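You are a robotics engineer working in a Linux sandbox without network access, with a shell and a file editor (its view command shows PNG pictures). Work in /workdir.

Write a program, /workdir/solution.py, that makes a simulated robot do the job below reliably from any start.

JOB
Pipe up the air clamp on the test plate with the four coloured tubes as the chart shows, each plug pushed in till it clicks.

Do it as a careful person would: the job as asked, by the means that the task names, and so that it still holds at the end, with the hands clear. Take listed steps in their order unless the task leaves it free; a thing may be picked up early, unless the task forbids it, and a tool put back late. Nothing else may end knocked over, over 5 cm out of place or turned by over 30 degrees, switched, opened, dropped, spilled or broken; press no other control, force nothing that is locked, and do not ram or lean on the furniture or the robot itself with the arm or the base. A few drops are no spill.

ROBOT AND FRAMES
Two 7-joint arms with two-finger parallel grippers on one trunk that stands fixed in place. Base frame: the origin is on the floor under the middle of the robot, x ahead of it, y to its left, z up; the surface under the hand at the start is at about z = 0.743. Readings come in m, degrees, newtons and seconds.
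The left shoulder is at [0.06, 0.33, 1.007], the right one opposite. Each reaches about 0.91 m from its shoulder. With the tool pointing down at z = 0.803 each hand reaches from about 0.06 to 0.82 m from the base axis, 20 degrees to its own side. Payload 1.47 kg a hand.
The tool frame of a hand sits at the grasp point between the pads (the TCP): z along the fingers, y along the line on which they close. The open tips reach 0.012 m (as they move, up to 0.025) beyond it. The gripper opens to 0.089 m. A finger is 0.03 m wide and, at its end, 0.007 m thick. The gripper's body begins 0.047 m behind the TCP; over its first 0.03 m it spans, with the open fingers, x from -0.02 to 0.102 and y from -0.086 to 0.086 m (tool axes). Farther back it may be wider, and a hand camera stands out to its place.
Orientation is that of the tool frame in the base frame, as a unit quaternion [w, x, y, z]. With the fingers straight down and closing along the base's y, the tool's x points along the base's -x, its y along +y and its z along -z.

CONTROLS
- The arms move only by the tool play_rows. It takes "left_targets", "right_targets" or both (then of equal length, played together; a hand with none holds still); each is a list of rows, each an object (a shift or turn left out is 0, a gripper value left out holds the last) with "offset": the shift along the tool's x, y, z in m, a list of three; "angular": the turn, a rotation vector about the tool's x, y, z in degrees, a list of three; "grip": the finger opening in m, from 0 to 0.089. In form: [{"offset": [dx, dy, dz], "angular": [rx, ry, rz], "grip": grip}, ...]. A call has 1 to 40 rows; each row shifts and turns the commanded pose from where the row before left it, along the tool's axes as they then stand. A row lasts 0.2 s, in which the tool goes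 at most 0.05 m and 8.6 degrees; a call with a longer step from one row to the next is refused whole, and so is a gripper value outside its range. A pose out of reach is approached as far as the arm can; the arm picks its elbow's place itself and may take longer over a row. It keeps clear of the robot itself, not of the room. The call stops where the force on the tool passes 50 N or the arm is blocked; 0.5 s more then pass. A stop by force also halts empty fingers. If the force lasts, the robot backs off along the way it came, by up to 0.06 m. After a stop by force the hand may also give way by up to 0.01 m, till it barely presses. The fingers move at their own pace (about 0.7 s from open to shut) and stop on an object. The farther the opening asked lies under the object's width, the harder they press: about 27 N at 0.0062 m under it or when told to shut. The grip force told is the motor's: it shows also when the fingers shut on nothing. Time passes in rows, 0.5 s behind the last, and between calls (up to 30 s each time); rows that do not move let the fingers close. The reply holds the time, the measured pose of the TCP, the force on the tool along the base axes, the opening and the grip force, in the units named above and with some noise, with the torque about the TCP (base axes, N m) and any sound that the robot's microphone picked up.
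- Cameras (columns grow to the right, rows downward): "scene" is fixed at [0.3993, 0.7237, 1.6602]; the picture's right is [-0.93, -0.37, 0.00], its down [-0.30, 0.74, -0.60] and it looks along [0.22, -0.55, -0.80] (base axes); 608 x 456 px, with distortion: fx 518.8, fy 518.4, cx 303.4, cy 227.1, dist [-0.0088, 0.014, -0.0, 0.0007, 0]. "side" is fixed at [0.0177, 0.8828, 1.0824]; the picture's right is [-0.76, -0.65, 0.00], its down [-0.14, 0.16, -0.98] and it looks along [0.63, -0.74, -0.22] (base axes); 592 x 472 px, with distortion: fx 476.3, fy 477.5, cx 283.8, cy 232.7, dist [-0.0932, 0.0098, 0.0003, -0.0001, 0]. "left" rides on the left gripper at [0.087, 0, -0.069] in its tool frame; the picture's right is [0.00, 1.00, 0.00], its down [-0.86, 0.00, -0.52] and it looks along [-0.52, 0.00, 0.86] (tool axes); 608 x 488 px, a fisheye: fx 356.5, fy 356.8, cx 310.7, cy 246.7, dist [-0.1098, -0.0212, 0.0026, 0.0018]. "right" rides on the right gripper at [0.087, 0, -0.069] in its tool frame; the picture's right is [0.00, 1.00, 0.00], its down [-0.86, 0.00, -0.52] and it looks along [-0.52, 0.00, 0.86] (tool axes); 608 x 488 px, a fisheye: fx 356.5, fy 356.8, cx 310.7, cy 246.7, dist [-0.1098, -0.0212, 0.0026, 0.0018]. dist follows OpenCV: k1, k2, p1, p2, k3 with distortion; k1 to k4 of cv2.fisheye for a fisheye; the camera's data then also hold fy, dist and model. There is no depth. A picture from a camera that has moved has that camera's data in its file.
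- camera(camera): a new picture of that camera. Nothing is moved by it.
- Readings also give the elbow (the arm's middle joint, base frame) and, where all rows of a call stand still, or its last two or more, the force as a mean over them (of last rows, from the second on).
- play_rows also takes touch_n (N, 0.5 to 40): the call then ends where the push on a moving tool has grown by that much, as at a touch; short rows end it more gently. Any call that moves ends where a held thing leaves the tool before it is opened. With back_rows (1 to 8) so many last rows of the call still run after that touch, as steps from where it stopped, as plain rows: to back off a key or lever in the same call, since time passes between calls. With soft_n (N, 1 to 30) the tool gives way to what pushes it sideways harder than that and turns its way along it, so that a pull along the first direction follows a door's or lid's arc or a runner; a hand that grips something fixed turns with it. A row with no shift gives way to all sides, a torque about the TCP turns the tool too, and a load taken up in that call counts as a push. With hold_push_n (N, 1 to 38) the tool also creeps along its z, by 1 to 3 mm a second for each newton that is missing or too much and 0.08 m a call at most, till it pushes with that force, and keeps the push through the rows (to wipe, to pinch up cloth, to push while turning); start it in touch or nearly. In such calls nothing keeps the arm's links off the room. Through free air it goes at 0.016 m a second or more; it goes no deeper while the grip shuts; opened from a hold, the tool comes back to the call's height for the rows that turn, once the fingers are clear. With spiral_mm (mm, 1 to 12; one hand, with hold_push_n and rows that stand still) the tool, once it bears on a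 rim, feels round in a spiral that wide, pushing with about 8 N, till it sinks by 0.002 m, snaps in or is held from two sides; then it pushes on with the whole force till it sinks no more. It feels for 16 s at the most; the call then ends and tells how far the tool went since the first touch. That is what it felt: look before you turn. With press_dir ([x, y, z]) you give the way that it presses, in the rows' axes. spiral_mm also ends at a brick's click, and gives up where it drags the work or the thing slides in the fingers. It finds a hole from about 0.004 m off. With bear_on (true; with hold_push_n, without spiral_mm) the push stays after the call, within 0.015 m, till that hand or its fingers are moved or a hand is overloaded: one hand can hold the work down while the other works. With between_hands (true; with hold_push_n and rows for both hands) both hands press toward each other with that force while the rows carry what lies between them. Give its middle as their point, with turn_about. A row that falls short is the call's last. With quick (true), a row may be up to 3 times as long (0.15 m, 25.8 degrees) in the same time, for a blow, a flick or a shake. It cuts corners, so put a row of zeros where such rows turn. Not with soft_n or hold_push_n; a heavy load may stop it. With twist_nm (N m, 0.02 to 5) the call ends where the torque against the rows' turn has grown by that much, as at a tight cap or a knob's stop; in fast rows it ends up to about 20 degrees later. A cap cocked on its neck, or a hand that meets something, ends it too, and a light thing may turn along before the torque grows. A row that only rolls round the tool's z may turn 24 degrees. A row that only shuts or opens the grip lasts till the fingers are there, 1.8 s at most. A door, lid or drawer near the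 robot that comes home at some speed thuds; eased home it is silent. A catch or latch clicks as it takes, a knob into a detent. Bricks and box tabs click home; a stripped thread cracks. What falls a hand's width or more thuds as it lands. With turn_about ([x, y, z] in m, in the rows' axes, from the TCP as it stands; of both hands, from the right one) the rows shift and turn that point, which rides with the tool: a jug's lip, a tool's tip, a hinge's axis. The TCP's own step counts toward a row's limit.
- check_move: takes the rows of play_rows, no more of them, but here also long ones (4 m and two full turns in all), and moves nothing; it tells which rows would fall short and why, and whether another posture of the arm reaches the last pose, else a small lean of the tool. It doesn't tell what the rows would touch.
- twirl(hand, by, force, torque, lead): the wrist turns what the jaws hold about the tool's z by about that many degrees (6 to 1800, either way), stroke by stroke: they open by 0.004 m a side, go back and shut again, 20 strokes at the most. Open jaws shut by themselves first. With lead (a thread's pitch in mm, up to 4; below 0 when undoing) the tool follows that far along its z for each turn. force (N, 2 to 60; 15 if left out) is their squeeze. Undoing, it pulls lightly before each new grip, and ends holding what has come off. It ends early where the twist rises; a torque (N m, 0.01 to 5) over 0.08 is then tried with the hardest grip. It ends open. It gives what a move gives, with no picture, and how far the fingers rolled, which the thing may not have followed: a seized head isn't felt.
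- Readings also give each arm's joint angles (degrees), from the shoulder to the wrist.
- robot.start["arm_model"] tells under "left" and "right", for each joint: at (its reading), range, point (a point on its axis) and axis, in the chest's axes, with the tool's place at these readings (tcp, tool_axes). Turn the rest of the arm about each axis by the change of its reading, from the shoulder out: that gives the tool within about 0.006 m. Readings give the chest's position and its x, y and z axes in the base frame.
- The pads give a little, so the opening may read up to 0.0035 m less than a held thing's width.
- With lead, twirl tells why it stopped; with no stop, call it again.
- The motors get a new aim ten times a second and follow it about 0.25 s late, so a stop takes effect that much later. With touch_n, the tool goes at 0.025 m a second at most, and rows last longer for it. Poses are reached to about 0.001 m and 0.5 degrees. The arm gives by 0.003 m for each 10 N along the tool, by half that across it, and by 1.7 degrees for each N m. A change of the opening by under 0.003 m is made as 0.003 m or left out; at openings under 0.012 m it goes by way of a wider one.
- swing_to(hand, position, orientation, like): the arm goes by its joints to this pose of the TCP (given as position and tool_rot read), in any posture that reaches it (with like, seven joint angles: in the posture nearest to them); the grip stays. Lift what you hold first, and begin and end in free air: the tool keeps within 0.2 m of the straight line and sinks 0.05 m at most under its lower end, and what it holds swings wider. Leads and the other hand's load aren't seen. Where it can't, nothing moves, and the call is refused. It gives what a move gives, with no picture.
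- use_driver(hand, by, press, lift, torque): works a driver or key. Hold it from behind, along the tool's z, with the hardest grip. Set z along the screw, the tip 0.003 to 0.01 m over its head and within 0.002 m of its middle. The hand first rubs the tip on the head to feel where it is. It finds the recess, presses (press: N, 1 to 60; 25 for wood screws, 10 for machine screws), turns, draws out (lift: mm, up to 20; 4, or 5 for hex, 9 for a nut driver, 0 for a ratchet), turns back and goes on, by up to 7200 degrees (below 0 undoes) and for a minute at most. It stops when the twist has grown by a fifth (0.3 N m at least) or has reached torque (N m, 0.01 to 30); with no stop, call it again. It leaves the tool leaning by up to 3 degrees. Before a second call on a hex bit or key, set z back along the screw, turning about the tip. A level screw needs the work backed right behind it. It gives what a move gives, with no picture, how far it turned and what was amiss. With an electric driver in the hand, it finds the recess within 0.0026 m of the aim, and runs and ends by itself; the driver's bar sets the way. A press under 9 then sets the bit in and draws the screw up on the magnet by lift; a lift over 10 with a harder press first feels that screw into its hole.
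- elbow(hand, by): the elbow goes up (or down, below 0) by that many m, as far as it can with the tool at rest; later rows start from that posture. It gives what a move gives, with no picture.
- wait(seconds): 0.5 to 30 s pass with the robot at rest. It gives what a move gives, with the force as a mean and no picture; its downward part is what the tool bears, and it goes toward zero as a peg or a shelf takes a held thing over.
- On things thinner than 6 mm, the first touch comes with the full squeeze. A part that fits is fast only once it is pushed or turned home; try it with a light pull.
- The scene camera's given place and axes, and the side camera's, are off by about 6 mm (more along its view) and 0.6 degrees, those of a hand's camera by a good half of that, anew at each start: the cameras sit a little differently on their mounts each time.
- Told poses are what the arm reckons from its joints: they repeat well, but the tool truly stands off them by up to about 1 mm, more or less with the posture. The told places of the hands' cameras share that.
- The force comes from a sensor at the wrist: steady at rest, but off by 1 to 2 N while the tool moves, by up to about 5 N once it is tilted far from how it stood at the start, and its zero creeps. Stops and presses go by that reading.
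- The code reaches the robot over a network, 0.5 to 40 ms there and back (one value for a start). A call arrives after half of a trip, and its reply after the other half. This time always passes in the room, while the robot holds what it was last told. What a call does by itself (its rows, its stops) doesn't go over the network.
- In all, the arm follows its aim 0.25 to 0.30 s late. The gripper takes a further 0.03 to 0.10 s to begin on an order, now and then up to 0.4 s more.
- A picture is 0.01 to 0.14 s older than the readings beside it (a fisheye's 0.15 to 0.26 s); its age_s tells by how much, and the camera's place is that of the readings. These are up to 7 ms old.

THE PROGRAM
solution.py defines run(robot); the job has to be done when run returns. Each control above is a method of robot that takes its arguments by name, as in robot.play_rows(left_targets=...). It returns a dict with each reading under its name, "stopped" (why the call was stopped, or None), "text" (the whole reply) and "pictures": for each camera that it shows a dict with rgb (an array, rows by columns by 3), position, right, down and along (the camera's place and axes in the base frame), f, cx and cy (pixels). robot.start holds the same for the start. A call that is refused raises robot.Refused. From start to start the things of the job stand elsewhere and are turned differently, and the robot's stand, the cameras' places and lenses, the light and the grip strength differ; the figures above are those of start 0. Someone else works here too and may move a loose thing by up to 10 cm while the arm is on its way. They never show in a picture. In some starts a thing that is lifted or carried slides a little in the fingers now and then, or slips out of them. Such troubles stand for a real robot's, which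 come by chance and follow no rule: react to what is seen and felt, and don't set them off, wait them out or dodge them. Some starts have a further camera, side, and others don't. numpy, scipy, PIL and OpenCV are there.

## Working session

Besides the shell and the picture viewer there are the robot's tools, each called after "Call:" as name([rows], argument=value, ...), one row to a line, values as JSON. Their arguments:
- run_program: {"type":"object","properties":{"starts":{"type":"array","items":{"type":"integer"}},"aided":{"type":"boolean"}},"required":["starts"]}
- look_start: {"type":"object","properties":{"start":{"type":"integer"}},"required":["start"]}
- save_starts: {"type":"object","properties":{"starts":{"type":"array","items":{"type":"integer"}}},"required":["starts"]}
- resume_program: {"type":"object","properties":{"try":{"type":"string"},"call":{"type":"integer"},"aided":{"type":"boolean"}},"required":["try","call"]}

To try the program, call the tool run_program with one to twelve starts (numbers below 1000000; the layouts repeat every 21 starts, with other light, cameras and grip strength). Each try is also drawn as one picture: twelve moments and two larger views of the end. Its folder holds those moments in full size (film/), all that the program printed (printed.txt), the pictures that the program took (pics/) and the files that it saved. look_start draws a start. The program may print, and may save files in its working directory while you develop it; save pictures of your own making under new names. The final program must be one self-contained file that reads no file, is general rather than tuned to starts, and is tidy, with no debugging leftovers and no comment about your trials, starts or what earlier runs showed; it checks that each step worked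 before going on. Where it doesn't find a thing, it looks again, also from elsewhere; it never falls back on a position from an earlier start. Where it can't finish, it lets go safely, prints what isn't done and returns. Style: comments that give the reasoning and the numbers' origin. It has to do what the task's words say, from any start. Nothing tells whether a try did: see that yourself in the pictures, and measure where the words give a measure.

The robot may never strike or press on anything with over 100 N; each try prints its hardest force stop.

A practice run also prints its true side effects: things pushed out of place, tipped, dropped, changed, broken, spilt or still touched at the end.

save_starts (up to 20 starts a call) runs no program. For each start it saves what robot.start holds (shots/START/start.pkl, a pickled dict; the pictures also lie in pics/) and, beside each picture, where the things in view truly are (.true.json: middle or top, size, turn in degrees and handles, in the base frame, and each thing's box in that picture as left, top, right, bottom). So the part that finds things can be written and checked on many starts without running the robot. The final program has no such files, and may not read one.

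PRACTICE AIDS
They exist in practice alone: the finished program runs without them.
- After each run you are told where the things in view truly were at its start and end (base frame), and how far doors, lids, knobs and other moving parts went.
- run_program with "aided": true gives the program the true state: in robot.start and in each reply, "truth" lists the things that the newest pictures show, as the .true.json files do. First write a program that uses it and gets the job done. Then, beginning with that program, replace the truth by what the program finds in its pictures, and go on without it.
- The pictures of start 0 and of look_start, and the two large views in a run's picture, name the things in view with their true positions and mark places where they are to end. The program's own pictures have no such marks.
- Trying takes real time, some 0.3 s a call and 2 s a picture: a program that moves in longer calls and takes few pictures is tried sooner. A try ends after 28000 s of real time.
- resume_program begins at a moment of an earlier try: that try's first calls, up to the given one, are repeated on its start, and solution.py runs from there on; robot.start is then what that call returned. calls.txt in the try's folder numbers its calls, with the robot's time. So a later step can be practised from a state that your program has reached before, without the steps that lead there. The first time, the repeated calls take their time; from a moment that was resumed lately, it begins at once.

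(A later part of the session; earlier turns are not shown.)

```bash
cd /workdir; cat src/p1*.py src/p2*.py
```

```text
"""Pipe up the air clamp: four tubes, eight push-in plugs."""
import contextlib
import itertools

import cv2
import numpy as np
from scipy.optimize import least_squares
from scipy.spatial.transform import Rotation

HANDS = ("left", "right")
SIDE = {"left": 1.0, "right": -1.0}
UP = np.array([0.0, 0.0, 1.0])

# ---------------------------------------------------------------- the work
# All sizes are in metres, measured in calibrated hand-camera pictures.  The plate's frame has its
# origin in port A; u points into the ports, v to the left along their row, and w up.
CHART = {"yellow": ("M", "G"), "blue": ("OUT", "P"), "red": ("A", "NOSE"), "green": ("B", "REAR")}
PORT_V = {"M": 0.340, "G": 0.225, "OUT": 0.175, "P": 0.050, "A": 0.0, "B": -0.050,
          "REAR": -0.161, "NOSE": -0.319}
PORT_Z = 0.790          # first guess of the ports' height; the survey measures it
PLATE_W = -0.0440       # the plate's top
TABLE_W = -0.0500       # the bench under the 6 mm plate
PLATE = (-0.210, 0.090, -0.500, 0.500, TABLE_W, PLATE_W)      # boxes: from and to in u, v and w
RIM = (*PLATE[:4], -0.090, PLATE_W - 0.003)                   # what fingers must miss when they go lower
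BENCH = (-0.310, 0.450, -0.650, 0.650, -0.090, TABLE_W)
FIXTURES = np.array([
    (0.000, 0.042, 0.319, 0.361, PLATE_W, 0.032),       # gauge block
    (0.004, 0.034, 0.306, 0.374, 0.032, 0.104),         # its dial
    (0.000, 0.060, 0.153, 0.247, PLATE_W, 0.032),       # regulator
    (0.006, 0.054, 0.177, 0.223, 0.032, 0.078),         # its knob
    (0.060, 0.125, 0.190, 0.210, PLATE_W, 0.012),       # its supply pipe
    (0.000, 0.040, -0.072, 0.072, PLATE_W, 0.032),      # valve
    (0.002, 0.038, -0.062, 0.062, 0.032, 0.062),        # its solenoid and silencers
    (0.000, 0.062, -0.338, -0.142, PLATE_W, 0.036),     # clamp cylinder
    (-0.002, 0.064, -0.384, -0.338, -0.034, 0.034),     # its rod and pad
    (0.120, 0.400, -0.360, 0.360, TABLE_W, 0.080),      # wherever the leaning chart may stand
    (0.160, 0.400, -0.360, 0.360, 0.080, 0.225)])

# A plug's parts as rings: distance along its axis from its middle, and radius.
TUBE_R, PLUG_R, COLLAR_FACE, TIP = 0.003, 0.0065, 0.009, 0.021
STUB = ((-0.031, TUBE_R), (-0.020, TUBE_R))                           # the tube's end and the sleeve
SLEEVE = ((-0.020, 0.005), (-0.0185, 0.0062), (0.002, 0.0062))        # have the tube's colour,
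COLLAR = ((0.002, 0.0056), (COLLAR_FACE, 0.0056))                     # collar and stem are brass
STEM = ((COLLAR_FACE, 0.0026), (0.0195, 0.0026), (TIP, 0.0015))
SPAN = {"yellow": 0.315, "blue": 0.323, "red": 0.465, "green": 0.315}  # plug to plug, lying straight

# ---------------------------------------------------------------- the hands
STIFF_ALONG, STIFF_ACROSS = 2400.0, 4000.0      # N/m at a port, along the push and across it (measured)
OPEN = 0.026            # jaws 6.5 mm wider than a plug on each side
FINGERTIP = 0.025       # how far the fingers reach past the TCP at that opening
GRIPPER = np.array([                                    # boxes in the tool's x, y and z, jaws at OPEN
    (-0.016, 0.016, 0.013, 0.020, 0.012, FINGERTIP), (-0.016, 0.016, -0.020, -0.013, 0.012, FINGERTIP),
    (-0.016, 0.016, 0.013, 0.028, -0.020, 0.012), (-0.016, 0.016, -0.028, -0.013, -0.020, 0.012),
    (-0.019, 0.019, 0.013, 0.040, -0.030, -0.008), (-0.019, 0.019, -0.040, -0.013, -0.030, -0.008),
    (-0.019, 0.019, 0.020, 0.066, -0.060, -0.024), (-0.019, 0.019, -0.066, -0.020, -0.060, -0.024),
    (-0.024, 0.037, -0.052, 0.052, -0.155, -0.046),     # body
    (-0.058, -0.030, -0.018, 0.018, -0.127, -0.085),    # block on its front
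    (0.037, 0.112, -0.020, 0.020, -0.125, -0.064),      # camera
    (-0.045, 0.045, -0.045, 0.045, -0.270, -0.155)])    # wrist


# ---------------------------------------------------------------- geometry
def unit(v):
    return v / np.linalg.norm(v, axis=-1, keepdims=True)


def wrap(degrees):
    return (degrees + 180.0) % 360.0 - 180.0


def heading(yaw, pitch=0.0):
    a, b = np.radians([yaw, pitch])
    return np.array([np.cos(a) * np.cos(b), np.sin(a) * np.cos(b), np.sin(b)])


def bearing(v):
    return np.degrees(np.arctan2(v[1], v[0]))


def pose(point, yaw, tilt=0.0, roll=0.0):
    """A hand's pose: TCP, then yaw (the way the tool's -x points, which is the way the camera looks
    and a held plug points), tilt (fingers forward) and roll, in degrees.  Yaw is not wrapped."""
    return np.array([*point, yaw, tilt, roll], float)


def axes(at):
    """The tool's axes, as columns, for one pose or for an array of poses."""
    turn = Rotation.from_euler("ZYX", at[..., 3:] * [1.0, -1.0, 1.0], degrees=True)
    return turn.as_matrix() * [-1.0, 1.0, -1.0]


def moved(at, by):
    return pose(at[:3] + by, *at[3:])


def skin(box, step=0.008):
    """Points on the faces of a box."""
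    ticks = [np.linspace(a, b, int((b - a) / step) + 2) for a, b in np.reshape(box, (3, 2))]
    points = np.stack(np.meshgrid(*ticks), -1).reshape(-1, 3)
    return points[((points == box[0::2]) | (points == box[1::2])).any(1)]


def box_distance(points, boxes):
    """How far each point is from the nearest box; below 0 inside one."""
    boxes = np.reshape(boxes, (-1, 6))
    out = np.maximum(boxes[:, 0::2] - points[..., None, :], points[..., None, :] - boxes[:, 1::2])
    return (np.linalg.norm(np.maximum(out, 0.0), axis=-1) + np.minimum(out.max(-1), 0.0)).min(-1)


GRIPPER_SKIN = [skin(box) for box in GRIPPER]


class Plate:
    """Where the test plate lies, by port A and the heading into the ports, and what stands up from it."""

    def __init__(self, origin, yaw):
        self.origin, self.yaw = np.array(origin, float), float(yaw)
        self.axes = np.array([heading(yaw), heading(yaw + 90.0), UP])
        self.obstacles = FIXTURES

    def set_plugs(self, ports):
        """The plugs in these ports, and the stiff first 50 mm of their tubes, are in the hands' way too."""
        self.obstacles = np.vstack([FIXTURES, *[(-0.08, 0.0, PORT_V[name] - PLUG_R, PORT_V[name] + PLUG_R, -0.012, PLUG_R)
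                                                for name in ports]])

    def to_base(self, uvw):
        return self.origin + np.asarray(uvw, float) @ self.axes

    def to_plate(self, xyz):
        return (np.asarray(xyz, float) - self.origin) @ self.axes.T

    def port(self, name):
        return self.to_base([0.0, PORT_V[name], 0.0])

    def floor(self, xyz):
        """The height of what lies under a point: the plate or the bench."""
        u, v, _ = np.moveaxis(self.to_plate(xyz), -1, 0)
        on_plate = (u > PLATE[0]) & (u < PLATE[1]) & (np.abs(v) < PLATE[3])
        return self.origin[2] + np.where(on_plate, PLATE_W, TABLE_W)

    def clearance(self, at, boxes, opening=OPEN):
        """How near the hand comes to the boxes at this pose."""
        fingers = np.vstack(GRIPPER_SKIN[:8])
        fingers[:, 1] += np.sign(fingers[:, 1]) * (opening - OPEN) / 2.0
        return box_distance(self.to_plate(at[:3] + np.vstack([fingers, *GRIPPER_SKIN[8:]]) @ axes(at).T), boxes).min()


def camera_seat(picture, at):
    """The place and axes of a hand's camera in the tool frame, as a picture's data give them."""
    told = Rotation.from_matrix(np.array([picture["right"], picture["down"], picture["along"]]).T)
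    return (picture["position"] - at[:3]) @ axes(at), axes(at).T @ told.as_matrix()


class View:
    """One picture of a hand's fisheye, with the hand's pose at that moment."""

    def __init__(self, hand, picture, at, opening, seat, mount):
        self.hand, self.at, self.opening, self.rgb = hand, at, opening, picture["rgb"]
        self.focal = np.array([picture["f"], picture["fy"]])
        self.centre = np.array([picture["cx"], picture["cy"]])
        self.dist = np.array(picture["dist"], float)
        # The camera is placed from the hand's reading and its seat on the hand, so that what it
        # shows agrees with where the fingers go.
        self.told_place, self.told_axes = at[:3] + axes(at) @ seat[0], axes(at) @ seat[1]
        self.set_mount(mount)

    def set_mount(self, mount):
        """Allow for how the camera really sits: off its seat by a shift and a turn in its own axes."""
        self.place = self.told_place + self.told_axes @ mount[:3]
        self.axes = self.told_axes @ Rotation.from_rotvec(mount[3:]).as_matrix()

    def project(self, points):
        q = (np.asarray(points) - self.place) @ self.axes
        r = np.hypot(q[..., 0], q[..., 1]) + 1e-12
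        angle = np.minimum(np.arctan2(r, q[..., 2]), 1.3)   # the lens model folds back farther out
        bent = angle * (1.0 + angle ** 2 * np.polyval(self.dist[::-1], angle ** 2))
        return q[..., :2] * (bent / r)[..., None] * self.focal + self.centre

    def rays(self, pixels):
        xy = (np.asarray(pixels, float) - self.centre) / self.focal
        bent = np.linalg.norm(xy, axis=-1) + 1e-12
        angle = bent.copy()
        for _ in range(8):
            angle = np.minimum(bent / (1.0 + angle ** 2 * np.polyval(self.dist[::-1], angle ** 2)), 1.3)
        q = np.concatenate([xy * (np.sin(angle) / bent)[..., None], np.cos(angle)[..., None]], -1)
        return q @ self.axes.T

    def on_plane(self, pixels, point, normal):
        d = self.rays(pixels)
        return self.place + d * (((point - self.place) @ normal) / (d @ normal))[..., None]

    def flatten(self, image, corner, across, down, shape):
        """The picture as it would look painted on a plane: one pixel per step across and down."""
        coarse = 8      # the lens bends so slowly that every eighth point is enough to compute
        rows, cols = [(np.arange(n // coarse + 3) - 0.5) * coarse - 0.5 for n in shape]
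        grid = self.project(corner + rows[:, None, None] * down + cols[:, None] * across)
        grid = cv2.resize(grid.astype(np.float32), None, fx=coarse, fy=coarse)
        grid = grid[coarse:coarse + shape[0], coarse:coarse + shape[1]]
        return cv2.remap(image, grid, None, cv2.INTER_LINEAR)
```

```bash
cd /workdir; cat src/p3*.py src/p4*.py
```

```text
# ---------------------------------------------------------------- finding the ports
def brassiness(view):
    """Yellow against blue, as a ratio, so that shade and exposure drop out."""
    rgb = view.rgb.astype(np.float32)
    return np.log((rgb[..., 0] + rgb[..., 1] + 16.0) / (2.0 * rgb[..., 2] + 16.0))


def ring_match(view, middle, yaw, half_width, half_height, step):
    """How well a port's brass ring (a hexagon of 16.4 mm round one of 10 mm) matches at each point
    of an upright patch.  Gives the scores and a function from their indices to points."""
    k = int(0.011 / step)
    y, z = np.abs(np.mgrid[-k:k + 1, -k:k + 1][::-1]) * step
    size = np.maximum(z, 0.5 * z + 0.866 * y)
    pixel = np.linalg.norm(middle - view.place) / view.focal[0]
    ring = cv2.GaussianBlur(((size > 0.005) & (size < 0.0082)).astype(np.float32), (0, 0),
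                            np.clip(pixel, 0.0005, 0.0012) / step)
    across, down = heading(yaw - 90.0) * step, -UP * step
    cols, rows = int(half_width / step), int(half_height / step)
    patch = view.flatten(brassiness(view), middle - (cols + k) * across - (rows + k) * down,
                         across, down, (2 * (rows + k) + 1, 2 * (cols + k) + 1))
    score = cv2.matchTemplate(patch, ring, cv2.TM_CCOEFF_NORMED)
    # Brass stands out from steel or paint by about 1 in this measure: ignore fainter patterns.
    contrast = cv2.matchTemplate(patch, ring, cv2.TM_CCOEFF) / (ring.var() * ring.size)
    score[contrast < 0.2] = 0.0
    return score, lambda i, j: middle + np.multiply.outer(j - cols, across) + np.multiply.outer(i - rows, down)


def peak(score):
    """The highest score and its row and column, to a fraction; the score is 0 if it lies on the border."""
    i, j = np.unravel_index(score.argmax(), score.shape)
    if not (0 < i < score.shape[0] - 1 and 0 < j < score.shape[1] - 1):
        return 0.0, i, j
    di, dj = [0.5 * (a - c) / (a - 2.0 * b + c) for a, b, c in (score[i - 1:i + 2, j], score[i, j - 1:j + 2])]
    return score[i, j], i + di, j + dj


def see_port(view, point, yaw, within):
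    """The pixel of the empty port that lies within some distance of the point, or None."""
    score, place = ring_match(view, point, yaw, within, within, 0.00025)
    best, i, j = peak(score)
    return view.project(place(i, j)) if best > 0.82 else None


def see_fingertip(view, side):
    """Find a black fingertip on the plane of its face that is turned to the camera.  Gives the score,
    the corner between its pad's face and its end, and that corner's pixel."""
    step, x, y, z = 0.00025, *axes(view.at).T
    corner = view.at[:3] + 0.015 * x + side * view.opening / 2.0 * y + 0.0235 * z
    along, out = np.mgrid[-28:29, -14:43] * step
    finger = ((out > 0.002) & (out < 0.007) & (along < 0.0)) | ((out > 0.0) & (out < 0.004) & (along < -0.0025))
    pattern = cv2.GaussianBlur(1.0 - finger.astype(np.float32), (0, 0), 1.5)
    across, down, slack = side * y * step, z * step, 72        # it may be 18 mm off on this slanting plane
    patch = view.flatten(np.log(view.rgb.astype(np.float32).sum(2) + 60.0), corner - (14 + slack) * across
                         - (28 + slack) * down, across, down, (57 + 2 * slack, 57 + 2 * slack))
    best, i, j = peak(cv2.matchTemplate(patch, pattern, cv2.TM_CCOEFF_NORMED))
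    return best, corner, view.project(corner + (j - slack) * across + (i - slack) * down)


def find_plate(views):
    """Look for brass rings on upright planes across the bench, then for the ports' spacing in them."""
    spots = []
    for view, x in itertools.product(views, np.arange(0.52, 0.90, 0.03)):
        score, place = ring_match(view, np.array([x, view.place[1], PORT_Z]), 0.0, 0.35, 0.022, 0.001)
        i, j = np.nonzero((score > 0.7) & (score == cv2.dilate(score, np.ones((15, 15), np.uint8))))
        points = view.on_plane(view.project(place(i, j)), UP * PORT_Z, UP)
        spots += zip(score[i, j], points)
    rings, weights = [], []
    for score, point in sorted(spots, key=lambda spot: -spot[0]):
        if len(rings) < 30 and all(np.linalg.norm(point - other) > 0.015 for other in rings):
            rings.append(point)
            weights.append(score)
    best, plate = 3.6, None     # five of the eight ports at least
    for a, b in itertools.permutations(rings, 2):
        yaw = wrap(bearing(a - b) - 90.0)
        for va, vb in itertools.combinations(PORT_V.values(), 2):
            if abs(yaw) < 35.0 and va - vb > 0.1 and abs(np.linalg.norm(a - b) - (va - vb)) < 0.012:
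                guess = Plate((a + b - heading(yaw + 90.0) * (va + vb)) / 2.0, yaw)
                gaps = np.linalg.norm([rings - guess.port(name) for name in PORT_V], axis=2)
                fit = (np.array(weights) * np.maximum(1.0 - (gaps / 0.02) ** 2, 0.0)).max(1).sum()
                if fit > best:
                    best, plate = fit, guess
    return plate


def adjust(views, plate, mounts, within):
    """Fit the plate's pose and both cameras' mounts to all sightings of ports in the views, and to the
    clearest sighting of each fingertip, which ties a camera to its hand just where the plugs are held."""
    ports, fingertips = [], []
    for view in views:
        pixels = {name: see_port(view, plate.port(name), plate.yaw, within) for name in PORT_V}
        names = [name for name in PORT_V if pixels[name] is not None]
        if names:
            ports.append((view, names, np.array([pixels[name] for name in names])))
    for hand, side in itertools.product(HANDS, (1.0, -1.0)):
        score, corner, pixel, view = max(((*see_fingertip(view, side), view) for view in views if view.hand == hand),
                                         key=lambda sighting: sighting[0])
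        if score > 0.85:
            fingertips.append((view, corner, pixel))

    def unpack(x):
        fitted = dict(zip(HANDS, x[4:].reshape(2, 6)))
        for view in views:
            view.set_mount(fitted[view.hand])
        return Plate(x[:3], np.degrees(x[3])), fitted

    def misfit(x):
        # Each error is divided by its likely size: half a pixel for a port, less for a fingertip, which
        # no error of the arm enters; for a mount some 3 mm (more along the view) and 0.35 degrees.
        fitted = unpack(x)[0]
        errors = [(view.project([fitted.port(name) for name in names]) - pixels).ravel() / 0.5 for view, names, pixels in ports]
        errors += [(view.project(corner) - pixel) / 0.15 for view, corner, pixel in fingertips]
        return np.concatenate(errors + [x[4:] / np.tile([0.003, 0.003, 0.005, 0.006, 0.006, 0.006], 2)])

    start = np.r_[plate.origin, np.radians(plate.yaw), mounts["left"], mounts["right"]]
    fit = least_squares(misfit, start, x_scale=1e-3, loss="soft_l1", f_scale=2.0)
    counts = {hand: sum(len(names) for view, names, _ in ports if view.hand == hand) for hand in HANDS}
    return (*unpack(fit.x), counts)


# ---------------------------------------------------------------- finding tubes and plugs
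BRASS = 0.55            # brass glints and mirrors, so it reads only this much in the yellow map


def sample(image, pixels):
    """The image's values at an array of pixels; 0 outside it."""
    flat = np.reshape(pixels, (-1, pixels.shape[-2], 2)).astype(np.float32)
    values = [cv2.remap(image, flat[k:k + 30000], None, cv2.INTER_LINEAR) for k in range(0, len(flat), 30000)]
    return np.concatenate(values).reshape(pixels.shape[:-1] + image.shape[2:])


def colour_cast(views, plate):
    """The colour in which a camera shows the plate's grey mat."""
    mat = plate.to_base(skin(np.array([-0.19, -0.02, -0.48, 0.48, PLATE_W, PLATE_W]), 0.01))
    rgb = np.vstack([sample(view.rgb, view.project(mat)) for view in views]).astype(float)
    rgb = rgb[(rgb.min(1) > 50) & (rgb.max(1) < 250)]
    return np.median(rgb / rgb.mean(1, keepdims=True), 0)


def read_colours(view, plate, cast):
    """Give the view a map from 0 to 1 for each tube's colour, and maps of what hides the bench."""
    r, g, b = np.moveaxis(view.rgb.astype(np.float32) / cast.astype(np.float32), -1, 0)
    total = r + g + b + 12.0        # damps the grain in the dark
    x, y = (r - g) / total, (r + g - 2.0 * b) / total
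    # In (x, y) red lies at (.50, .54), yellow and brass at (.11, .67), green at (-.31, .16) and blue
    # at (-.14, -.67); the bench's wood at (.10, .27) and the plate's green strip at (-.07, 0).
    off_yellow = np.maximum(x - 0.165 * y, 0.0) + np.maximum(-x - 0.05, 0.0)
    maps = {"red": (x - 0.25 * np.abs(y) - 0.06) / 0.24, "green": (0.25 * np.minimum(y, 0.0) - x - 0.07) / 0.17,
            "blue": (-y - 0.10) / 0.45, "yellow": (y - 1.5 * off_yellow - 0.22) / 0.34}
    view.colour = {name: np.clip(values, 0.0, 1.0) for name, values in maps.items()}

    def not_behind(bodies):
        mask = np.ones(r.shape, np.float32)
        for points in bodies:
            points = points[unit(points - view.place) @ view.axes[:, 2] > 0.3]
            if len(points) > 2:
                cv2.fillConvexPoly(mask, cv2.convexHull(view.project(points).round().astype(np.int32)), 0.0)
        return mask

    in_lens = (cv2.blur(view.rgb.max(2), (5, 5)) > 8).astype(np.float32)
    view.past_hand = in_lens * not_behind(view.at[:3] + part @ axes(view.at).T for part in GRIPPER_SKIN[:9])
    view.open = view.past_hand * not_behind(plate.to_base(skin(box, 0.02)) for box in FIXTURES[:9])


class Hold:
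    """A place to take a tube by: a plug's middle and the way it points, or a spot on the tube."""

    def __init__(self, colour, point, yaw, pitch=0.0, is_plug=True, quality=0.0):
        self.colour, self.point, self.yaw, self.pitch = colour, np.array(point, float), yaw, pitch
        self.is_plug, self.quality = is_plug, quality
        self.axis = heading(yaw, pitch)

    def __repr__(self):
        return f"{self.colour} {'plug' if self.is_plug else 'tube'} at {self.point.round(3)}"


def outline_distance(view, pixels, point, axis, part):
    """How many pixels each of the pixels lies outside the outline of a part of a plug."""
    side = unit(np.cross(axis, view.place - point))
    angles = np.arange(12)[:, None] * np.pi / 6.0
    rim = np.cos(angles) * side + np.sin(angles) * np.cross(axis, side)
    corners = view.project(point + np.vstack([along * axis + radius * rim for along, radius in part]))
    hull = corners[cv2.convexHull(corners.astype(np.float32), returnPoints=False)[:, 0]]
    edges = np.roll(hull, -1, 0) - hull
    normals = unit(edges[:, ::-1] * [1.0, -1.0] + 1e-9)
    return (pixels @ normals.T - (hull * normals).sum(1)).max(1)


def fit_plug(views, guess, prior, mask="open"):
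    """Move a model of the plug until its outline matches the colours in the views.  prior gives further
    misfits of (point, yaw, pitch).  The result's quality is the share of the sleeve that is explained."""
    def regions(plug, margin):
        found = []
        for view in views:
            ends = view.project(plug.point + np.outer([STUB[0][0], 0.0, TIP], plug.axis))
            scale = view.focal[0] / np.linalg.norm(plug.point - view.place)     # pixels a metre
            low, high = ends.min(0) - 0.016 * scale, ends.max(0) + 0.016 * scale
            stride = max(1, int(scale * 0.0009))
            pixels = np.mgrid[int(low[0]):int(high[0]):stride, int(low[1]):int(high[1]):stride].reshape(2, -1).T
            near = outline_distance(view, pixels, plug.point, plug.axis, ((STUB[0][0], PLUG_R), (TIP, PLUG_R)))
            back = unit(ends[0] - ends[1])
            pixels = pixels[(near < margin * scale) & ((pixels - ends[0]) @ back < -0.002 * scale)]
            if len(pixels):
                pixels = pixels[sample(getattr(view, mask), pixels) > 0.5]
            if len(pixels) > 20:
                seen = [sample(view.colour[name], pixels) for name in (plug.colour, "yellow")]
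                found.append((view, pixels, seen, scale))
        return found

    def drawn(view, pixels, x, soft):
        axis = heading(x[3], x[4])
        stub, sleeve, collar, stem = [1.0 / (1.0 + np.exp(np.clip(
            outline_distance(view, pixels, x[:3], axis, part) / soft, -30, 30))) for part in (STUB, SLEEVE, COLLAR, STEM)]
        colour, brass = np.maximum(stub, sleeve), np.maximum(collar, stem)
        if (view.place - x[:3]) @ axis < 0.0:     # seen from behind, the sleeve hides the collar
            return colour, np.maximum(brass - colour, 0.0)
        return np.maximum(colour - brass, 0.0), brass

    def misfits(x, found, blur):
        errors = []
        for view, pixels, (own, yellow), scale in found:
            colour, brass = drawn(view, pixels, x, 0.5 + blur * scale)
            error = [own - colour - BRASS * brass] if guess.colour == "yellow" else [own - colour, yellow - BRASS * brass]
            errors.append(np.concatenate(error) * 25.0 / np.sqrt(len(pixels)))
        return np.concatenate(errors + [prior(x[:3], x[3], x[4])])

    plug, x = guess, np.r_[guess.point, guess.yaw, guess.pitch]
    for margin, blur in ((0.007, 0.0008), (0.003, 0.0)):
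        found = regions(plug, margin)
        if len(found) < len(views):
            return Hold(guess.colour, guess.point, guess.yaw, guess.pitch)
        steps = np.array([0.001, 0.001, 0.001, 2.0, 2.0])
        x = x + steps * least_squares(lambda d: misfits(x + steps * d, found, blur), np.zeros(5),
                                      ftol=1e-3, max_nfev=15).x
        plug = Hold(guess.colour, x[:3], x[3], x[4])
    overlaps = []
    for view, pixels, (own, _), scale in found:
        colour, brass = drawn(view, pixels, x, 0.5)
        colour = colour + BRASS * brass * (guess.colour == "yellow")
        overlaps.append(np.minimum(own, colour).sum() / (np.maximum(own, colour).sum() + 1e-6))
    plug.quality = min(overlaps)
    return plug


# Where (along, across, in mm from its middle) a lying plug shows its own colour or not, and how much
# each group of points counts: sleeve, tube, beside the sleeve, beside the tube, ahead of the tip.
PLUG_PATTERN = [([(s, t) for s in (-16, -11, -6, -1) for t in (-4, 4)], 1.0),
                ([(s, 0) for s in (-28, -35, -42)], 0.4),
                ([(s, t) for s in (-17, -10, -3) for t in (-11, 11)], -0.5),
                ([(s, t) for s in (-33, -40) for t in (-8, 8)], -0.5),
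                ([(s, t) for s in (30, 36) for t in (-4, 0, 4)], -1.5)]
BRASS_PATTERN = [([(6, -3), (6, 3), (12, 0), (17, 0)], 0.4)]
TUBE_PATTERN = [([(s, 0) for s in range(-20, 21, 5)], 1.0),
                ([(s, t) for s in (-20, -10, 0, 10, 20) for t in (-7, 7)], -1.0)]


class Map:
    """A view's colours painted on the plane in which lying tubes have their middle."""
    STEP = 0.0015
    CORNER = np.array([-0.42, -0.60, PLATE_W + 0.005])
    SHAPE = (360, 800)      # short of the chart's coloured lines and of the bench's brown ends

    def __init__(self, view, plate):
        self.view, self.plate = view, plate
        self.colour = {name: view.flatten(values * view.open, plate.to_base(self.CORNER), plate.axes[1] * self.STEP,
                                          plate.axes[0] * self.STEP, self.SHAPE) for name, values in view.colour.items()}

    def points(self, cells):
        return self.plate.to_base(self.CORNER + np.c_[cells * self.STEP, np.zeros(len(cells))])

    def match(self, name, cells, pattern):
        """The pattern's score at each cell, for each of 48 headings."""
        turns = np.exp(1j * np.radians(np.arange(48) * 7.5))
        score = 0.0
        for points, weight in pattern:
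            z = (cells @ [1, 1j])[:, None, None] + turns[:, None] * (np.array(points) @ [1, 1j]) * 0.001 / self.STEP
            score = score + weight * sample(self.colour[name], np.stack([z.imag, z.real], -1)).mean(-1)
        return score

    def cells(self, chosen, near, within):
        cells = np.argwhere(chosen)
        if near is not None:
            cells = cells[np.linalg.norm((self.points(cells) - near)[:, :2], axis=1) < within]
        return cells

    def best(self, name, cells, score, least, apart, is_plug):
        """The best matches that lie at least some way apart."""
        holds, points, peaks = [], self.points(cells), score.max(1)
        while peaks.max() > least:
            k = peaks.argmax()
            holds.append(Hold(name, points[k], self.plate.yaw + 7.5 * score[k].argmax(), 0.0, is_plug, peaks[k]))
            peaks[np.linalg.norm(points - points[k], axis=1) < apart] = -np.inf
        return holds

    def plugs(self, name, near=None, within=0.0):
        thick = (cv2.blur(self.colour[name], (6, 6)) > 0.72).astype(np.uint8)     # a tube alone is too thin
        cells = self.cells(cv2.dilate(thick, np.ones((9, 9), np.uint8)), near, within)
        cells = cells[cells.sum(1) % 2 == 0]
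        if not len(cells):
            return []
        score = self.match(name, cells, PLUG_PATTERN) + self.match("yellow", cells, BRASS_PATTERN)
        # A plug scores 1.1 to 1.5, a bare tube end under 1; for yellow the brass points add 0.2 to both.
        return self.best(name, cells, score, 1.22 if name == "yellow" else 1.04, 0.04, True)[:3]

    def spots(self, name, near=None, within=0.0):
        """Places where the tube runs straight enough to be taken."""
        cells = self.cells(cv2.blur(self.colour[name], (3, 3)) > 0.55, near, within)
        if not len(cells):
            return []
        spots = self.best(name, cells, self.match(name, cells, TUBE_PATTERN), 0.5, 0.015, False)
        for spot in spots:
            height = self.plate.floor(spot.point) + TUBE_R
            spot.point = self.view.on_plane(self.view.project(spot.point), UP * height, UP)
        return spots


def lying_plug(view, guess, plate):
    """A plug as one view shows it, if it lies on the plate or the bench."""
    height = plate.floor(guess.point) + PLUG_R
    start = Hold(guess.colour, view.on_plane(view.project(guess.point), UP * height, UP), guess.yaw)
    return fit_plug([view], start, lambda point, yaw, pitch: [(point[2] - height) / 0.0003, pitch / 1.0])


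def held_plug(view, colour, in_hand):
    """The plug between the fingers.  One view cannot tell how far away it is: that is taken from the grasp."""
    gripped = view.at[:3] + axes(view.at) @ in_hand
    ray = unit(gripped - view.place)
    return fit_plug([view], Hold(colour, gripped, view.at[3]), lambda point, yaw, pitch: [
        (point - gripped) @ ray / 0.0005, wrap(yaw - view.at[3]) / 0.5, pitch / 20.0], "past_hand")


def crossing(views, pixels):
    """The point that lies nearest to the rays through one pixel of each view."""
    across = [np.eye(3) - np.outer(d, d) for d in (view.rays(pixel) for view, pixel in zip(views, pixels))]
    return np.linalg.solve(sum(across), sum(a @ view.place for a, view in zip(across, views)))


def plug_from(views, guesses, plate):
    """A plug as two views show it.  It may be off the bench: on a tube, or past the bench's edge."""
    point = crossing(views, [view.project(guess.point) for view, guess in zip(views, guesses)])
    start = Hold(guesses[-1].colour, point, guesses[-1].yaw)
    return fit_plug(views, start, lambda point, yaw, pitch: [pitch / 30.0])
```

```bash
cd /workdir; cat src/p5*.py src/p6*.py src/p7*.py
```

```text
# ---------------------------------------------------------------- planning the hands' paths
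TILT = 5.0              # with the fingers leaning forward this much, the hand's front clears the gauge
IN_HAND = np.array([-0.010, 0.0, 0.0213])   # a held plug's middle: its collar just ahead of the fingers
STAND_OFF = 0.030       # from the tip to the port, where both show between the fingers
HOVER = 0.045           # over a hold, for the last look at it
TRAVEL_Z = 0.96         # fingertips 35 mm over the tallest part, the gauge
REACH = 0.638           # upper arm and forearm are 0.649 long together
WRIST_SLACK = 20.0      # how far a swing of the elbow carries the yaw past the last joint's stops


def shoulder(hand):
    return np.array([0.06, 0.33 * SIDE[hand], 1.007])


def stretch(hand, path):
    """From the shoulder to the wrist, which lies 0.247 behind the TCP and 0.076 beside the tool's axis."""
    z = axes(path)[..., 2]
    arm = path[..., :3] - 0.247 * z - shoulder(hand)
    along = (arm * z).sum(-1)
    return np.hypot(along, np.sqrt((arm * arm).sum(-1) - along ** 2) - 0.076)


def twist(hand, path):
    """The yaw counted from the arm's own bearing.  The last joint allows 5 to 355 degrees."""
    return path[..., 3] - bearing((path[..., :3] - shoulder(hand)).T)


def windings(hand, path):
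    """The path with those whole turns added to its yaw that the wrist can follow."""
    paths = [path + [0.0, 0.0, 0.0, 360.0 * k, 0.0, 0.0] for k in range(-2, 3)]
    return [path for path in paths if np.abs(twist(hand, path) - 180.0).max() <= 180.0 + WRIST_SLACK]


def strain(hand, path):
    """0 for an easy path, about 1 near the arm's limits, and infinite past them."""
    far, turned = stretch(hand, path).max(), np.abs(twist(hand, path) - 180.0).max() - 180.0
    if far > REACH or turned > WRIST_SLACK:
        return np.inf
    return max(far - 0.61, 0.0) / 0.03 + max(turned + 5.0, 0.0) / 25.0


def eased(hand, at, margin=20.0):
    """A pose that need not be exact, drawn in and turned until it is easy for the arm."""
    at = at.copy()
    while stretch(hand, at) > 0.615 and np.linalg.norm((at[:3] - shoulder(hand))[:2]) > 0.25:
        at[:2] += 0.005 * unit((shoulder(hand) - at[:3])[:2])
    turned = twist(hand, at)
    at[3] += np.clip(turned, margin, 360.0 - margin) - turned
    return at


def holding(point, yaw, tilt=TILT, in_hand=IN_HAND):
    """The hand's pose that has a held plug's middle at the point."""
    at = pose(point, yaw, tilt)
    return moved(at, -axes(at) @ in_hand)


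def grasp_pose(hold):
    """Jaws across the plug or the tube.  A tube is taken upright, with the tips 3 mm below its middle.
    At a plug that droops over the bench's edge the fingers lean less, or their heels would stop them."""
    if hold.is_plug:
        return holding(hold.point, hold.yaw, hold.pitch + np.clip(TILT + hold.pitch / 2.0, 2.0, TILT))
    return pose(hold.point + UP * (FINGERTIP - TUBE_R), hold.yaw)


def clear_above(plate, at, opening):
    """Whether the hand can come straight down to this pose with 4 mm to spare."""
    return all(plate.clearance(moved(at, UP * up), plate.obstacles, opening) > 0.004 for up in (0.0, 0.03, 0.06, 0.10, 0.14))


def fits(plate, at):
    """Whether the open hand can go down to this grasp, with no finger on the plate's rim while the
    thing lies lower, on the bench."""
    return plate.to_plate(at[:3])[0] < 0.03 and plate.clearance(at, RIM) > 0.0015 and clear_above(plate, at, OPEN)


def rake_path(plate, hold, side, to):
    """For what lies too near the fixtures or the rim to be gripped: the shut fingers come down behind
    it, side on and if need be leaning away, and draw it out to u = to.  None where they do not fit."""
    slant = abs(np.tan(np.radians(hold.yaw - plate.yaw - 90.0)))
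    # The fingers are 14 mm by 30 mm; 6 mm are left between them and the thing.
    behind = hold.point + (0.013 + (PLUG_R if hold.is_plug else TUBE_R) + 0.015 * slant) * plate.axes[0]
    for lean in (0.0, 25.0):
        down = pose([*behind[:2], plate.origin[2] + PLATE_W + 0.003], plate.yaw + 90.0 * side, 0.0, -lean * side)
        down = moved(down, -FINGERTIP * axes(down)[:, 2])
        if clear_above(plate, down, 0.0):
            return np.array([down, moved(down, (to - plate.to_plate(behind)[0]) * plate.axes[0])])
    return None


def before_port(plate, port, gap):
    """Where a plug's middle is when its tip is a gap before the port."""
    return plate.port(port) - (gap + TIP) * plate.axes[0]


def tail_end(plate, colour, port, angle):
    """The free plug of a tube that is plugged in at one end and trails towards the robot, at an angle
    to the left.  The more it curves, the nearer its end stays."""
    reach = (SPAN[colour] - 0.012) * (1.0 - 0.1 * np.radians(angle) ** 2)
    point = before_port(plate, port, -0.012) + reach * heading(plate.yaw + 180.0 - angle)
    point[2] = plate.floor(point) + PLUG_R
    return Hold(colour, point, plate.yaw + 180.0 - 1.2 * angle)


def tail_angles(colour):
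    """Angles at which a trailing tube's free plug rests on the bare bench between the plate's rim and
    the bench's edge, where no other tube lies, and the shortfall in that."""
    plate = Plate(np.zeros(3), 0.0)
    best = min(range(90), key=lambda angle: abs(tail_end(plate, colour, "A", angle).point[0] + 0.273))
    options = [(best, 0.0)] + [(best / 2.0, 0.3)] * (SPAN[colour] < 0.35)
    return [(side * angle, cost) for angle, cost in options for side in (1.0, -1.0)]


def first_path(plate, hand, grasp, end, colour, port, angle):
    """Lift the tube by one plug until it hangs free, turn it, lay its tail down at the angle and come to
    the end pose.  Gives the path, and a cost for how far the arm falls short of laying the tail so."""
    # The tail lands just past the rim: beyond the other tubes, and so far from the bench's edge that
    # the tube stays on the bench if it slips out of the fingers.
    _, v, w = plate.to_plate(tail_end(plate, colour, port, angle).point)
    landing = plate.to_base([PLATE[0] - 0.025, v, w])
    # From a level plug the tube hangs down to 0.055 less than its span and 0.145 behind the hand.
    height, yaw = plate.origin[2] + PLATE_W + SPAN[colour] - 0.02, end[3] - angle
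    for _ in range(2):      # the wrist may not turn that far
        wanted = holding([*(landing + 0.13 * heading(yaw))[:2], height], yaw, 20.0)
        top = eased(hand, wanted, -8.0)
        yaw = top[3]
    # While it turns, the tube's middle stays over the plate: clear of the fixtures and of the edge.
    turning = []
    for t in np.linspace(0.0, 1.0, int(abs(top[3] - grasp[3]) / 25.0) + 3)[:-1]:
        at = grasp + t * (top - grasp)
        u = -0.14 + 0.06 * np.cos(np.radians(at[3] - plate.yaw))
        at[:3] += (u - plate.to_plate(at[:3])[0]) * plate.axes[0]
        turning.append(eased(hand, pose([*at[:2], top[2]], at[3], TILT), -8.0))
    # The tail's end stays where it lands if the hand comes down on a circle about it.
    laying = []
    for t in np.linspace(0.0, 1.0, 7)[1:-1]:
        at = top + t * (end - top)
        at[3] = end[3] - (1.0 - t ** 3) * angle
        radius = (1.0 - t) * np.linalg.norm(top[:3] - landing) + t * np.linalg.norm(end[:3] - landing)
        at[:3] = landing + radius * unit(at[:3] - landing)
        at[:3] -= max(plate.to_plate(at[:3] - end[:3] + plate.origin)[0] + 0.04 * (1.0 - t), 0.0) * plate.axes[0]
        laying.append(pose(at[:3], eased(hand, at, -8.0)[3], at[4]))
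    short = np.linalg.norm(top[:3] - wanted[:3])
    cost = short / 0.03 + ((end[3] - angle - yaw) / 50.0) ** 2 if short < 0.07 else np.inf
    return np.array([grasp, moved(grasp, UP * 0.04), *turning, top, *laying, end]), cost


def second_path(plate, plug, first, second):
    """Bend a tube that is plugged in at one end into a U: the free plug goes round the first one on a
    shrinking radius, so the tube never pulls at it.  The path begins with the grasp."""
    pivot = before_port(plate, first, 0.009)      # where the tube leaves the first plug
    side = np.sign(PORT_V[second] - PORT_V[first])

    def polar(point, axis):
        arm = point + SLEEVE[0][0] * axis - pivot
        return np.array([np.linalg.norm(arm[:2]), wrap(plate.yaw + 180.0 - bearing(arm)), arm[2]])

    a, b = polar(plug.point, plug.axis), polar(before_port(plate, second, STAND_OFF), plate.axes[0])
    likely = plate.yaw + 180.0 - 1.5 * a[1]
    yaws = likely + wrap(plug.yaw - likely), plate.yaw + 180.0 - 180.0 * side
    path = [pose(grasp_pose(plug)[:3], yaws[0], grasp_pose(plug)[4])]
    for t in np.linspace(0.0, 1.0, 11):
        yaw = yaws[0] + t * (yaws[1] - yaws[0])
        slack = 0.012 * (1.0 - t)
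        radius = a[0] + (b[0] - a[0]) * (1.0 - (1.0 - t) ** 1.3) - slack
        point = pivot + radius * heading(plate.yaw + 180.0 - a[1] - t * (b[1] - a[1]))
        point += UP * 0.035 * (1.0 - t ** 4)      # over the loops that are there already
        path.append(holding(point - SLEEVE[0][0] * heading(yaw), yaw))


# ---------------------------------------------------------------- moving the arms
class Trouble(Exception):
    """A step did not work; the message says how."""


def rows_along(path, step, turn):
    """Rows for play_rows that lead through a list of poses, with no row longer than step or turn."""
    poses = [path[0]]
    for a, b in zip(path, path[1:]):
        n = int(max(np.linalg.norm(b[:3] - a[:3]) / step, np.linalg.norm(b[3:] - a[3:]) / turn)) + 1
        poses += [a + (b - a) * (k + 1) / n for k in range(n)]
    return [{"offset": ((b[:3] - a[:3]) @ axes(a)).tolist(),
             "angular": Rotation.from_matrix(axes(a).T @ axes(b)).as_rotvec(degrees=True).tolist()}
            for a, b in zip(poses, poses[1:])]


class Rig:
    """The two arms, with their latest readings."""

    def __init__(self, robot):
        self.robot, self.now = robot, dict(robot.start)
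        self.seats, self.mounts = {}, {hand: np.zeros(6) for hand in HANDS}
        self.sounds = []

    def call(self, tool, **arguments):
        try:
            reply = getattr(self.robot, tool)(**arguments)
        except self.robot.Refused as refusal:
            raise Trouble(f"{tool} was refused: {refusal}") from refusal
        self.now.update(reply)
        self.sounds += [line for line in reply["text"].splitlines() if line.startswith("heard")]
        return reply

    def heard(self, sound, forget=True):
        """Whether the microphone has picked up this sound since it was last forgotten."""
        found = any(sound in line for line in self.sounds)
        if forget:
            self.sounds = [line.replace(sound, "") for line in self.sounds]
        return found

    def width(self, hand):
        return self.now[hand + "_width"]

    def force(self, hand):
        return np.array(self.now[hand + "_wrist_force"])

    def at(self, hand):
        """The hand's pose.  Its last joint stops where the yaw equals the arm's own bearing, so the
        yaw is counted from there: 0 to 360 degrees more than that bearing."""
        point, (w, x, y, z) = np.array(self.now[hand + "_position"]), self.now[hand + "_tool_rot"]
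        turn = Rotation.from_matrix(Rotation.from_quat([x, y, z, w]).as_matrix() * [-1.0, 1.0, -1.0])
        yaw, pitch, roll = turn.as_euler("ZYX", degrees=True)
        near = bearing(point - shoulder(hand)) + 180.0 + SIDE[hand] * self.now[hand + "_joint angles"][6]
        return pose(point, near + wrap(yaw - near), -pitch, roll)

    def wound(self, hand, to):
        """The pose, wound the way that is nearest to how the wrist stands."""
        now = self.at(hand)[3]
        return min(windings(hand, to[None]), key=lambda path: abs(path[0, 3] - now))[0]

    def play(self, paths, step=0.045, turn=8.0, grip=None, rest=0, **options):
        """Move one or both hands through lists of poses.  Gives the last reply."""
        rows = {hand: rows_along([self.at(hand), *path], step, turn) for hand, path in paths.items()}
        count = max(map(len, rows.values())) + rest
        for hand in rows:
            rows[hand] += [{}] * (count - len(rows[hand]))
            if grip is not None:
                rows[hand][0]["grip"] = grip
        for k in range(0, count, 40):
            reply = self.call("play_rows", **{hand + "_targets": rows[hand][k:k + 40] for hand in rows}, **options)
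            if reply["stopped"]:
                break
        return reply

    def go(self, paths, **options):
        """Move through free air, and make sure that the hands got there."""
        for _ in range(2):
            reply = self.play(paths, **options)
            if reply["stopped"]:
                raise Trouble("a move was stopped: " + reply["stopped"])
            errors = np.abs([self.at(hand) - path[-1] for hand, path in paths.items()])
            if errors[:, :3].max() < 0.006 and errors[:, 3:].max() < 2.5:
                return
            paths = {hand: path[-1:] for hand, path in paths.items()}
        raise Trouble("a pose was out of reach")

    def settle(self, hand, to):
        """The joints stick by a millimetre or two: step again until the reading agrees."""
        for _ in range(3):
            if np.linalg.norm(self.at(hand)[:3] - to[:3]) < 0.0005:
                break
            self.go({hand: [to]}, step=0.012)

    def nudge(self, hand, by):
        """Shift the arm's aim, which under a load lies ahead of the hand, and rest for a steady force."""
        count = int(np.linalg.norm(by) / 0.0015) + 1
        rows = [{"offset": (by @ axes(self.at(hand)) / count).tolist()}] * count
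        return self.call("play_rows", **{hand + "_targets": rows + [{}] * 3})

    def grip(self, hand, width):
        self.call("play_rows", **{hand + "_targets": [{"grip": width}]})

    def unwind(self, hand):
        """Reaching out from near the shoulder can leave the upper arm or the forearm turned half round,
        near their joints' stops.  Swing them back, well above the bench, with the hand where it is."""
        joints = self.now[hand + "_joint angles"]
        if abs(joints[2]) < 70.0 and abs(joints[4]) < 100.0 and joints[5] > 0.0:
            return
        if self.at(hand)[2] < TRAVEL_Z + 0.05:
            self.play({hand: [moved(self.at(hand), UP * (TRAVEL_Z + 0.08 - self.at(hand)[2]))]})
        at = self.at(hand)
        turned = twist(hand, at) if joints[5] > 0.0 else twist(hand, at) % 360.0
        like = [-SIDE[hand] * bearing(at[:3] - shoulder(hand)), 10.0, 0.0, joints[3], 0.0, abs(joints[5]),
                float(np.clip(SIDE[hand] * (turned - 180.0), -170.0, 170.0))]
        with contextlib.suppress(Trouble):      # the rows may well do without it
            self.call("swing_to", hand=hand, position=at[:3].tolist(), orientation=self.now[hand + "_tool_rot"], like=like)

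    def look(self, hand):
        """A picture; the hand has to have been still for 0.3 s, as a fisheye's picture is that old."""
        picture = self.call("camera", camera=hand)["pictures"][hand]
        seat = self.seats.setdefault(hand, camera_seat(picture, self.at(hand)))
        return View(hand, picture, self.at(hand), self.width(hand), seat, self.mounts[hand])


# ---------------------------------------------------------------- looking the work over
def survey(rig):
    """Find the plate, then look at its ports from several sides to calibrate both cameras."""
    def look(place, yaw, tilt, roll=0.0):
        rig.go({hand: [eased(hand, rig.wound(hand, pose(place(s), yaw(s), tilt, roll * s)), 5.0)]
                for hand, s in SIDE.items()}, grip=OPEN, rest=2)
        return [rig.look(hand) for hand in HANDS]

    views = []
    for x, y, z in ((0.51, 0.17, 0.97), (0.56, 0.25, 0.97), (0.46, 0.14, 0.97), (0.60, 0.14, 1.04)):
        views += look(lambda s: [x, s * y, z], lambda s: 0.0, 15.0)
        plate = find_plate(views)
        if plate:
            break
    else:
        raise Trouble("the test plate's ports were not found")
    for k, (u, v, w, yaw, tilt, roll) in enumerate((
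            (-0.19, 0.15, 0.15, 0.0, -15.0, 0.0),       # this one shows the fingertips before the plain mat
            (-0.13, 0.15, 0.09, 0.0, 20.0, 0.0), (-0.09, 0.15, 0.16, 45.0, 10.0, 0.0),
            (-0.12, 0.22, 0.12, 15.0, 12.0, 22.0), (-0.10, 0.26, 0.10, 10.0, 15.0, 0.0),
            (-0.09, 0.13, 0.13, 20.0, 10.0, -10.0))):
        views += look(lambda s: plate.to_base([u, s * v, w]), lambda s: plate.yaw + s * yaw, tilt, roll)
        if k >= 3:
            for within in (0.016, 0.005):
                plate, rig.mounts, counts = adjust(views, plate, rig.mounts, within)
            if min(counts.values()) >= 12:      # twice as many numbers as a mount has unknowns, twice over
                break
    if min(counts.values()) < 6:
        raise Trouble("the ports were seen too seldom to calibrate the cameras")
    return plate, {hand: colour_cast([view for view in views if view.hand == hand], plate) for hand in HANDS}


def colour_at(views, name, points, mask="open", witnesses=1):
    """How surely a tube of this colour is at each point: every view that sees the point has to show it,
    and there have to be so many of them."""
    pixels = [view.project(points) for view in views]
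    sees = np.array([sample(getattr(view, mask), px) > 0.5 for view, px in zip(views, pixels)])
    values = np.array([sample(view.colour[name], px) for view, px in zip(views, pixels)])
    return np.where(sees, values, 1.0).min(0) * (sees.sum(0) >= witnesses)


def in_the_way(views, hold, raised):
    """Whether another tube lies where the fingers have to go.  Loose tubes lie flat; the raised ones,
    which are plugged in, are looked for up to the ports' height, and between the fingers too.  It takes
    two views to tell a tube's height, and to tell a loop of the tube itself from the part to be taken."""
    frame = np.array([hold.axis, heading(hold.yaw + 90.0), UP])
    middle = hold.point - hold.axis * (0.010 if hold.is_plug else 0.0)
    for name in CHART:
        boxes = [(0.0115, 0.022, -0.002, 0.002, 1 + (name == hold.colour))]
        if name in raised and name != hold.colour:
            boxes.append((0.0, 0.026, 0.014, 0.040, 2))
        for near, far, low, high, witnesses in boxes:
            grid = np.mgrid[-0.018:0.019:0.002, near:far:0.002, low:high:0.003].reshape(3, -1).T
            points = middle + np.vstack([grid, grid * [1.0, -1.0, 1.0]]) @ frame
            if (colour_at(views, name, points, witnesses=witnesses) > 0.5).sum() > 5:
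                return True
    return False


class Overview:
    """The tubes as views from above show them: for each colour its free plugs, spots along it, and
    whether something lies across it or hides a part of it."""

    def __init__(self, views, plate, plugged):
        self.views, maps = views, [Map(view, plate) for view in views]
        self.plugs, self.spots, self.covered = {}, {}, {}
        for name, ports in CHART.items():
            taken = [before_port(plate, port, -0.012) for port in ports if port in plugged]
            if len(taken) == 2:
                continue
            found, self.spots[name] = [], []
            for flat in maps:
                view = flat.view
                self.spots[name] += [spot for spot in flat.spots(name) if self.nearest(spot.point)[0] is view
                                     and box_distance(plate.to_plate(spot.point), BENCH) < 0.02]
                for guess in flat.plugs(name):
                    ray = unit(guess.point - view.place)
                    if -ray[2] > 0.6 and all(np.linalg.norm(np.cross(point - view.place, ray)) > 0.025 for point in taken):
                        plug = lying_plug(view, guess, plate)
                        if plug.quality > 0.68:     # a bare piece of tube gives about 0.55
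                            found.append((plug.quality * guess.quality * -ray[2], plug))
            self.plugs[name] = []
            for _, plug in sorted(found, key=lambda entry: -entry[0]):
                if len(self.plugs[name]) + len(taken) < 2 and all(
                        np.linalg.norm(plug.point - other.point) > 0.05 for other in self.plugs[name]):
                    self.plugs[name].append(plug)
            self.covered[name] = self.crossed(name, maps)

    def nearest(self, point):
        """The view that looks most steeply on the point, in a list of one."""
        return [max(self.views, key=lambda view: sample(view.open, view.project(point[None]))[0]
                    - unit(point - view.place)[2])]

    def crossed(self, name, maps):
        """A tube that runs under another one shows as two or more long pieces."""
        if not self.spots[name]:
            return True
        middle = np.median([spot.point for spot in self.spots[name]], 0)
        flat = next(flat for flat in maps if flat.view is self.nearest(middle)[0])
        on_bench = flat.colour[name][int((BENCH[0] - Map.CORNER[0]) / Map.STEP):]
        stats = cv2.connectedComponentsWithStats((on_bench > 0.4).astype(np.uint8))[2][1:]
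        return (np.hypot(stats[:, 2], stats[:, 3]) * Map.STEP > 0.04).sum() > 1
```

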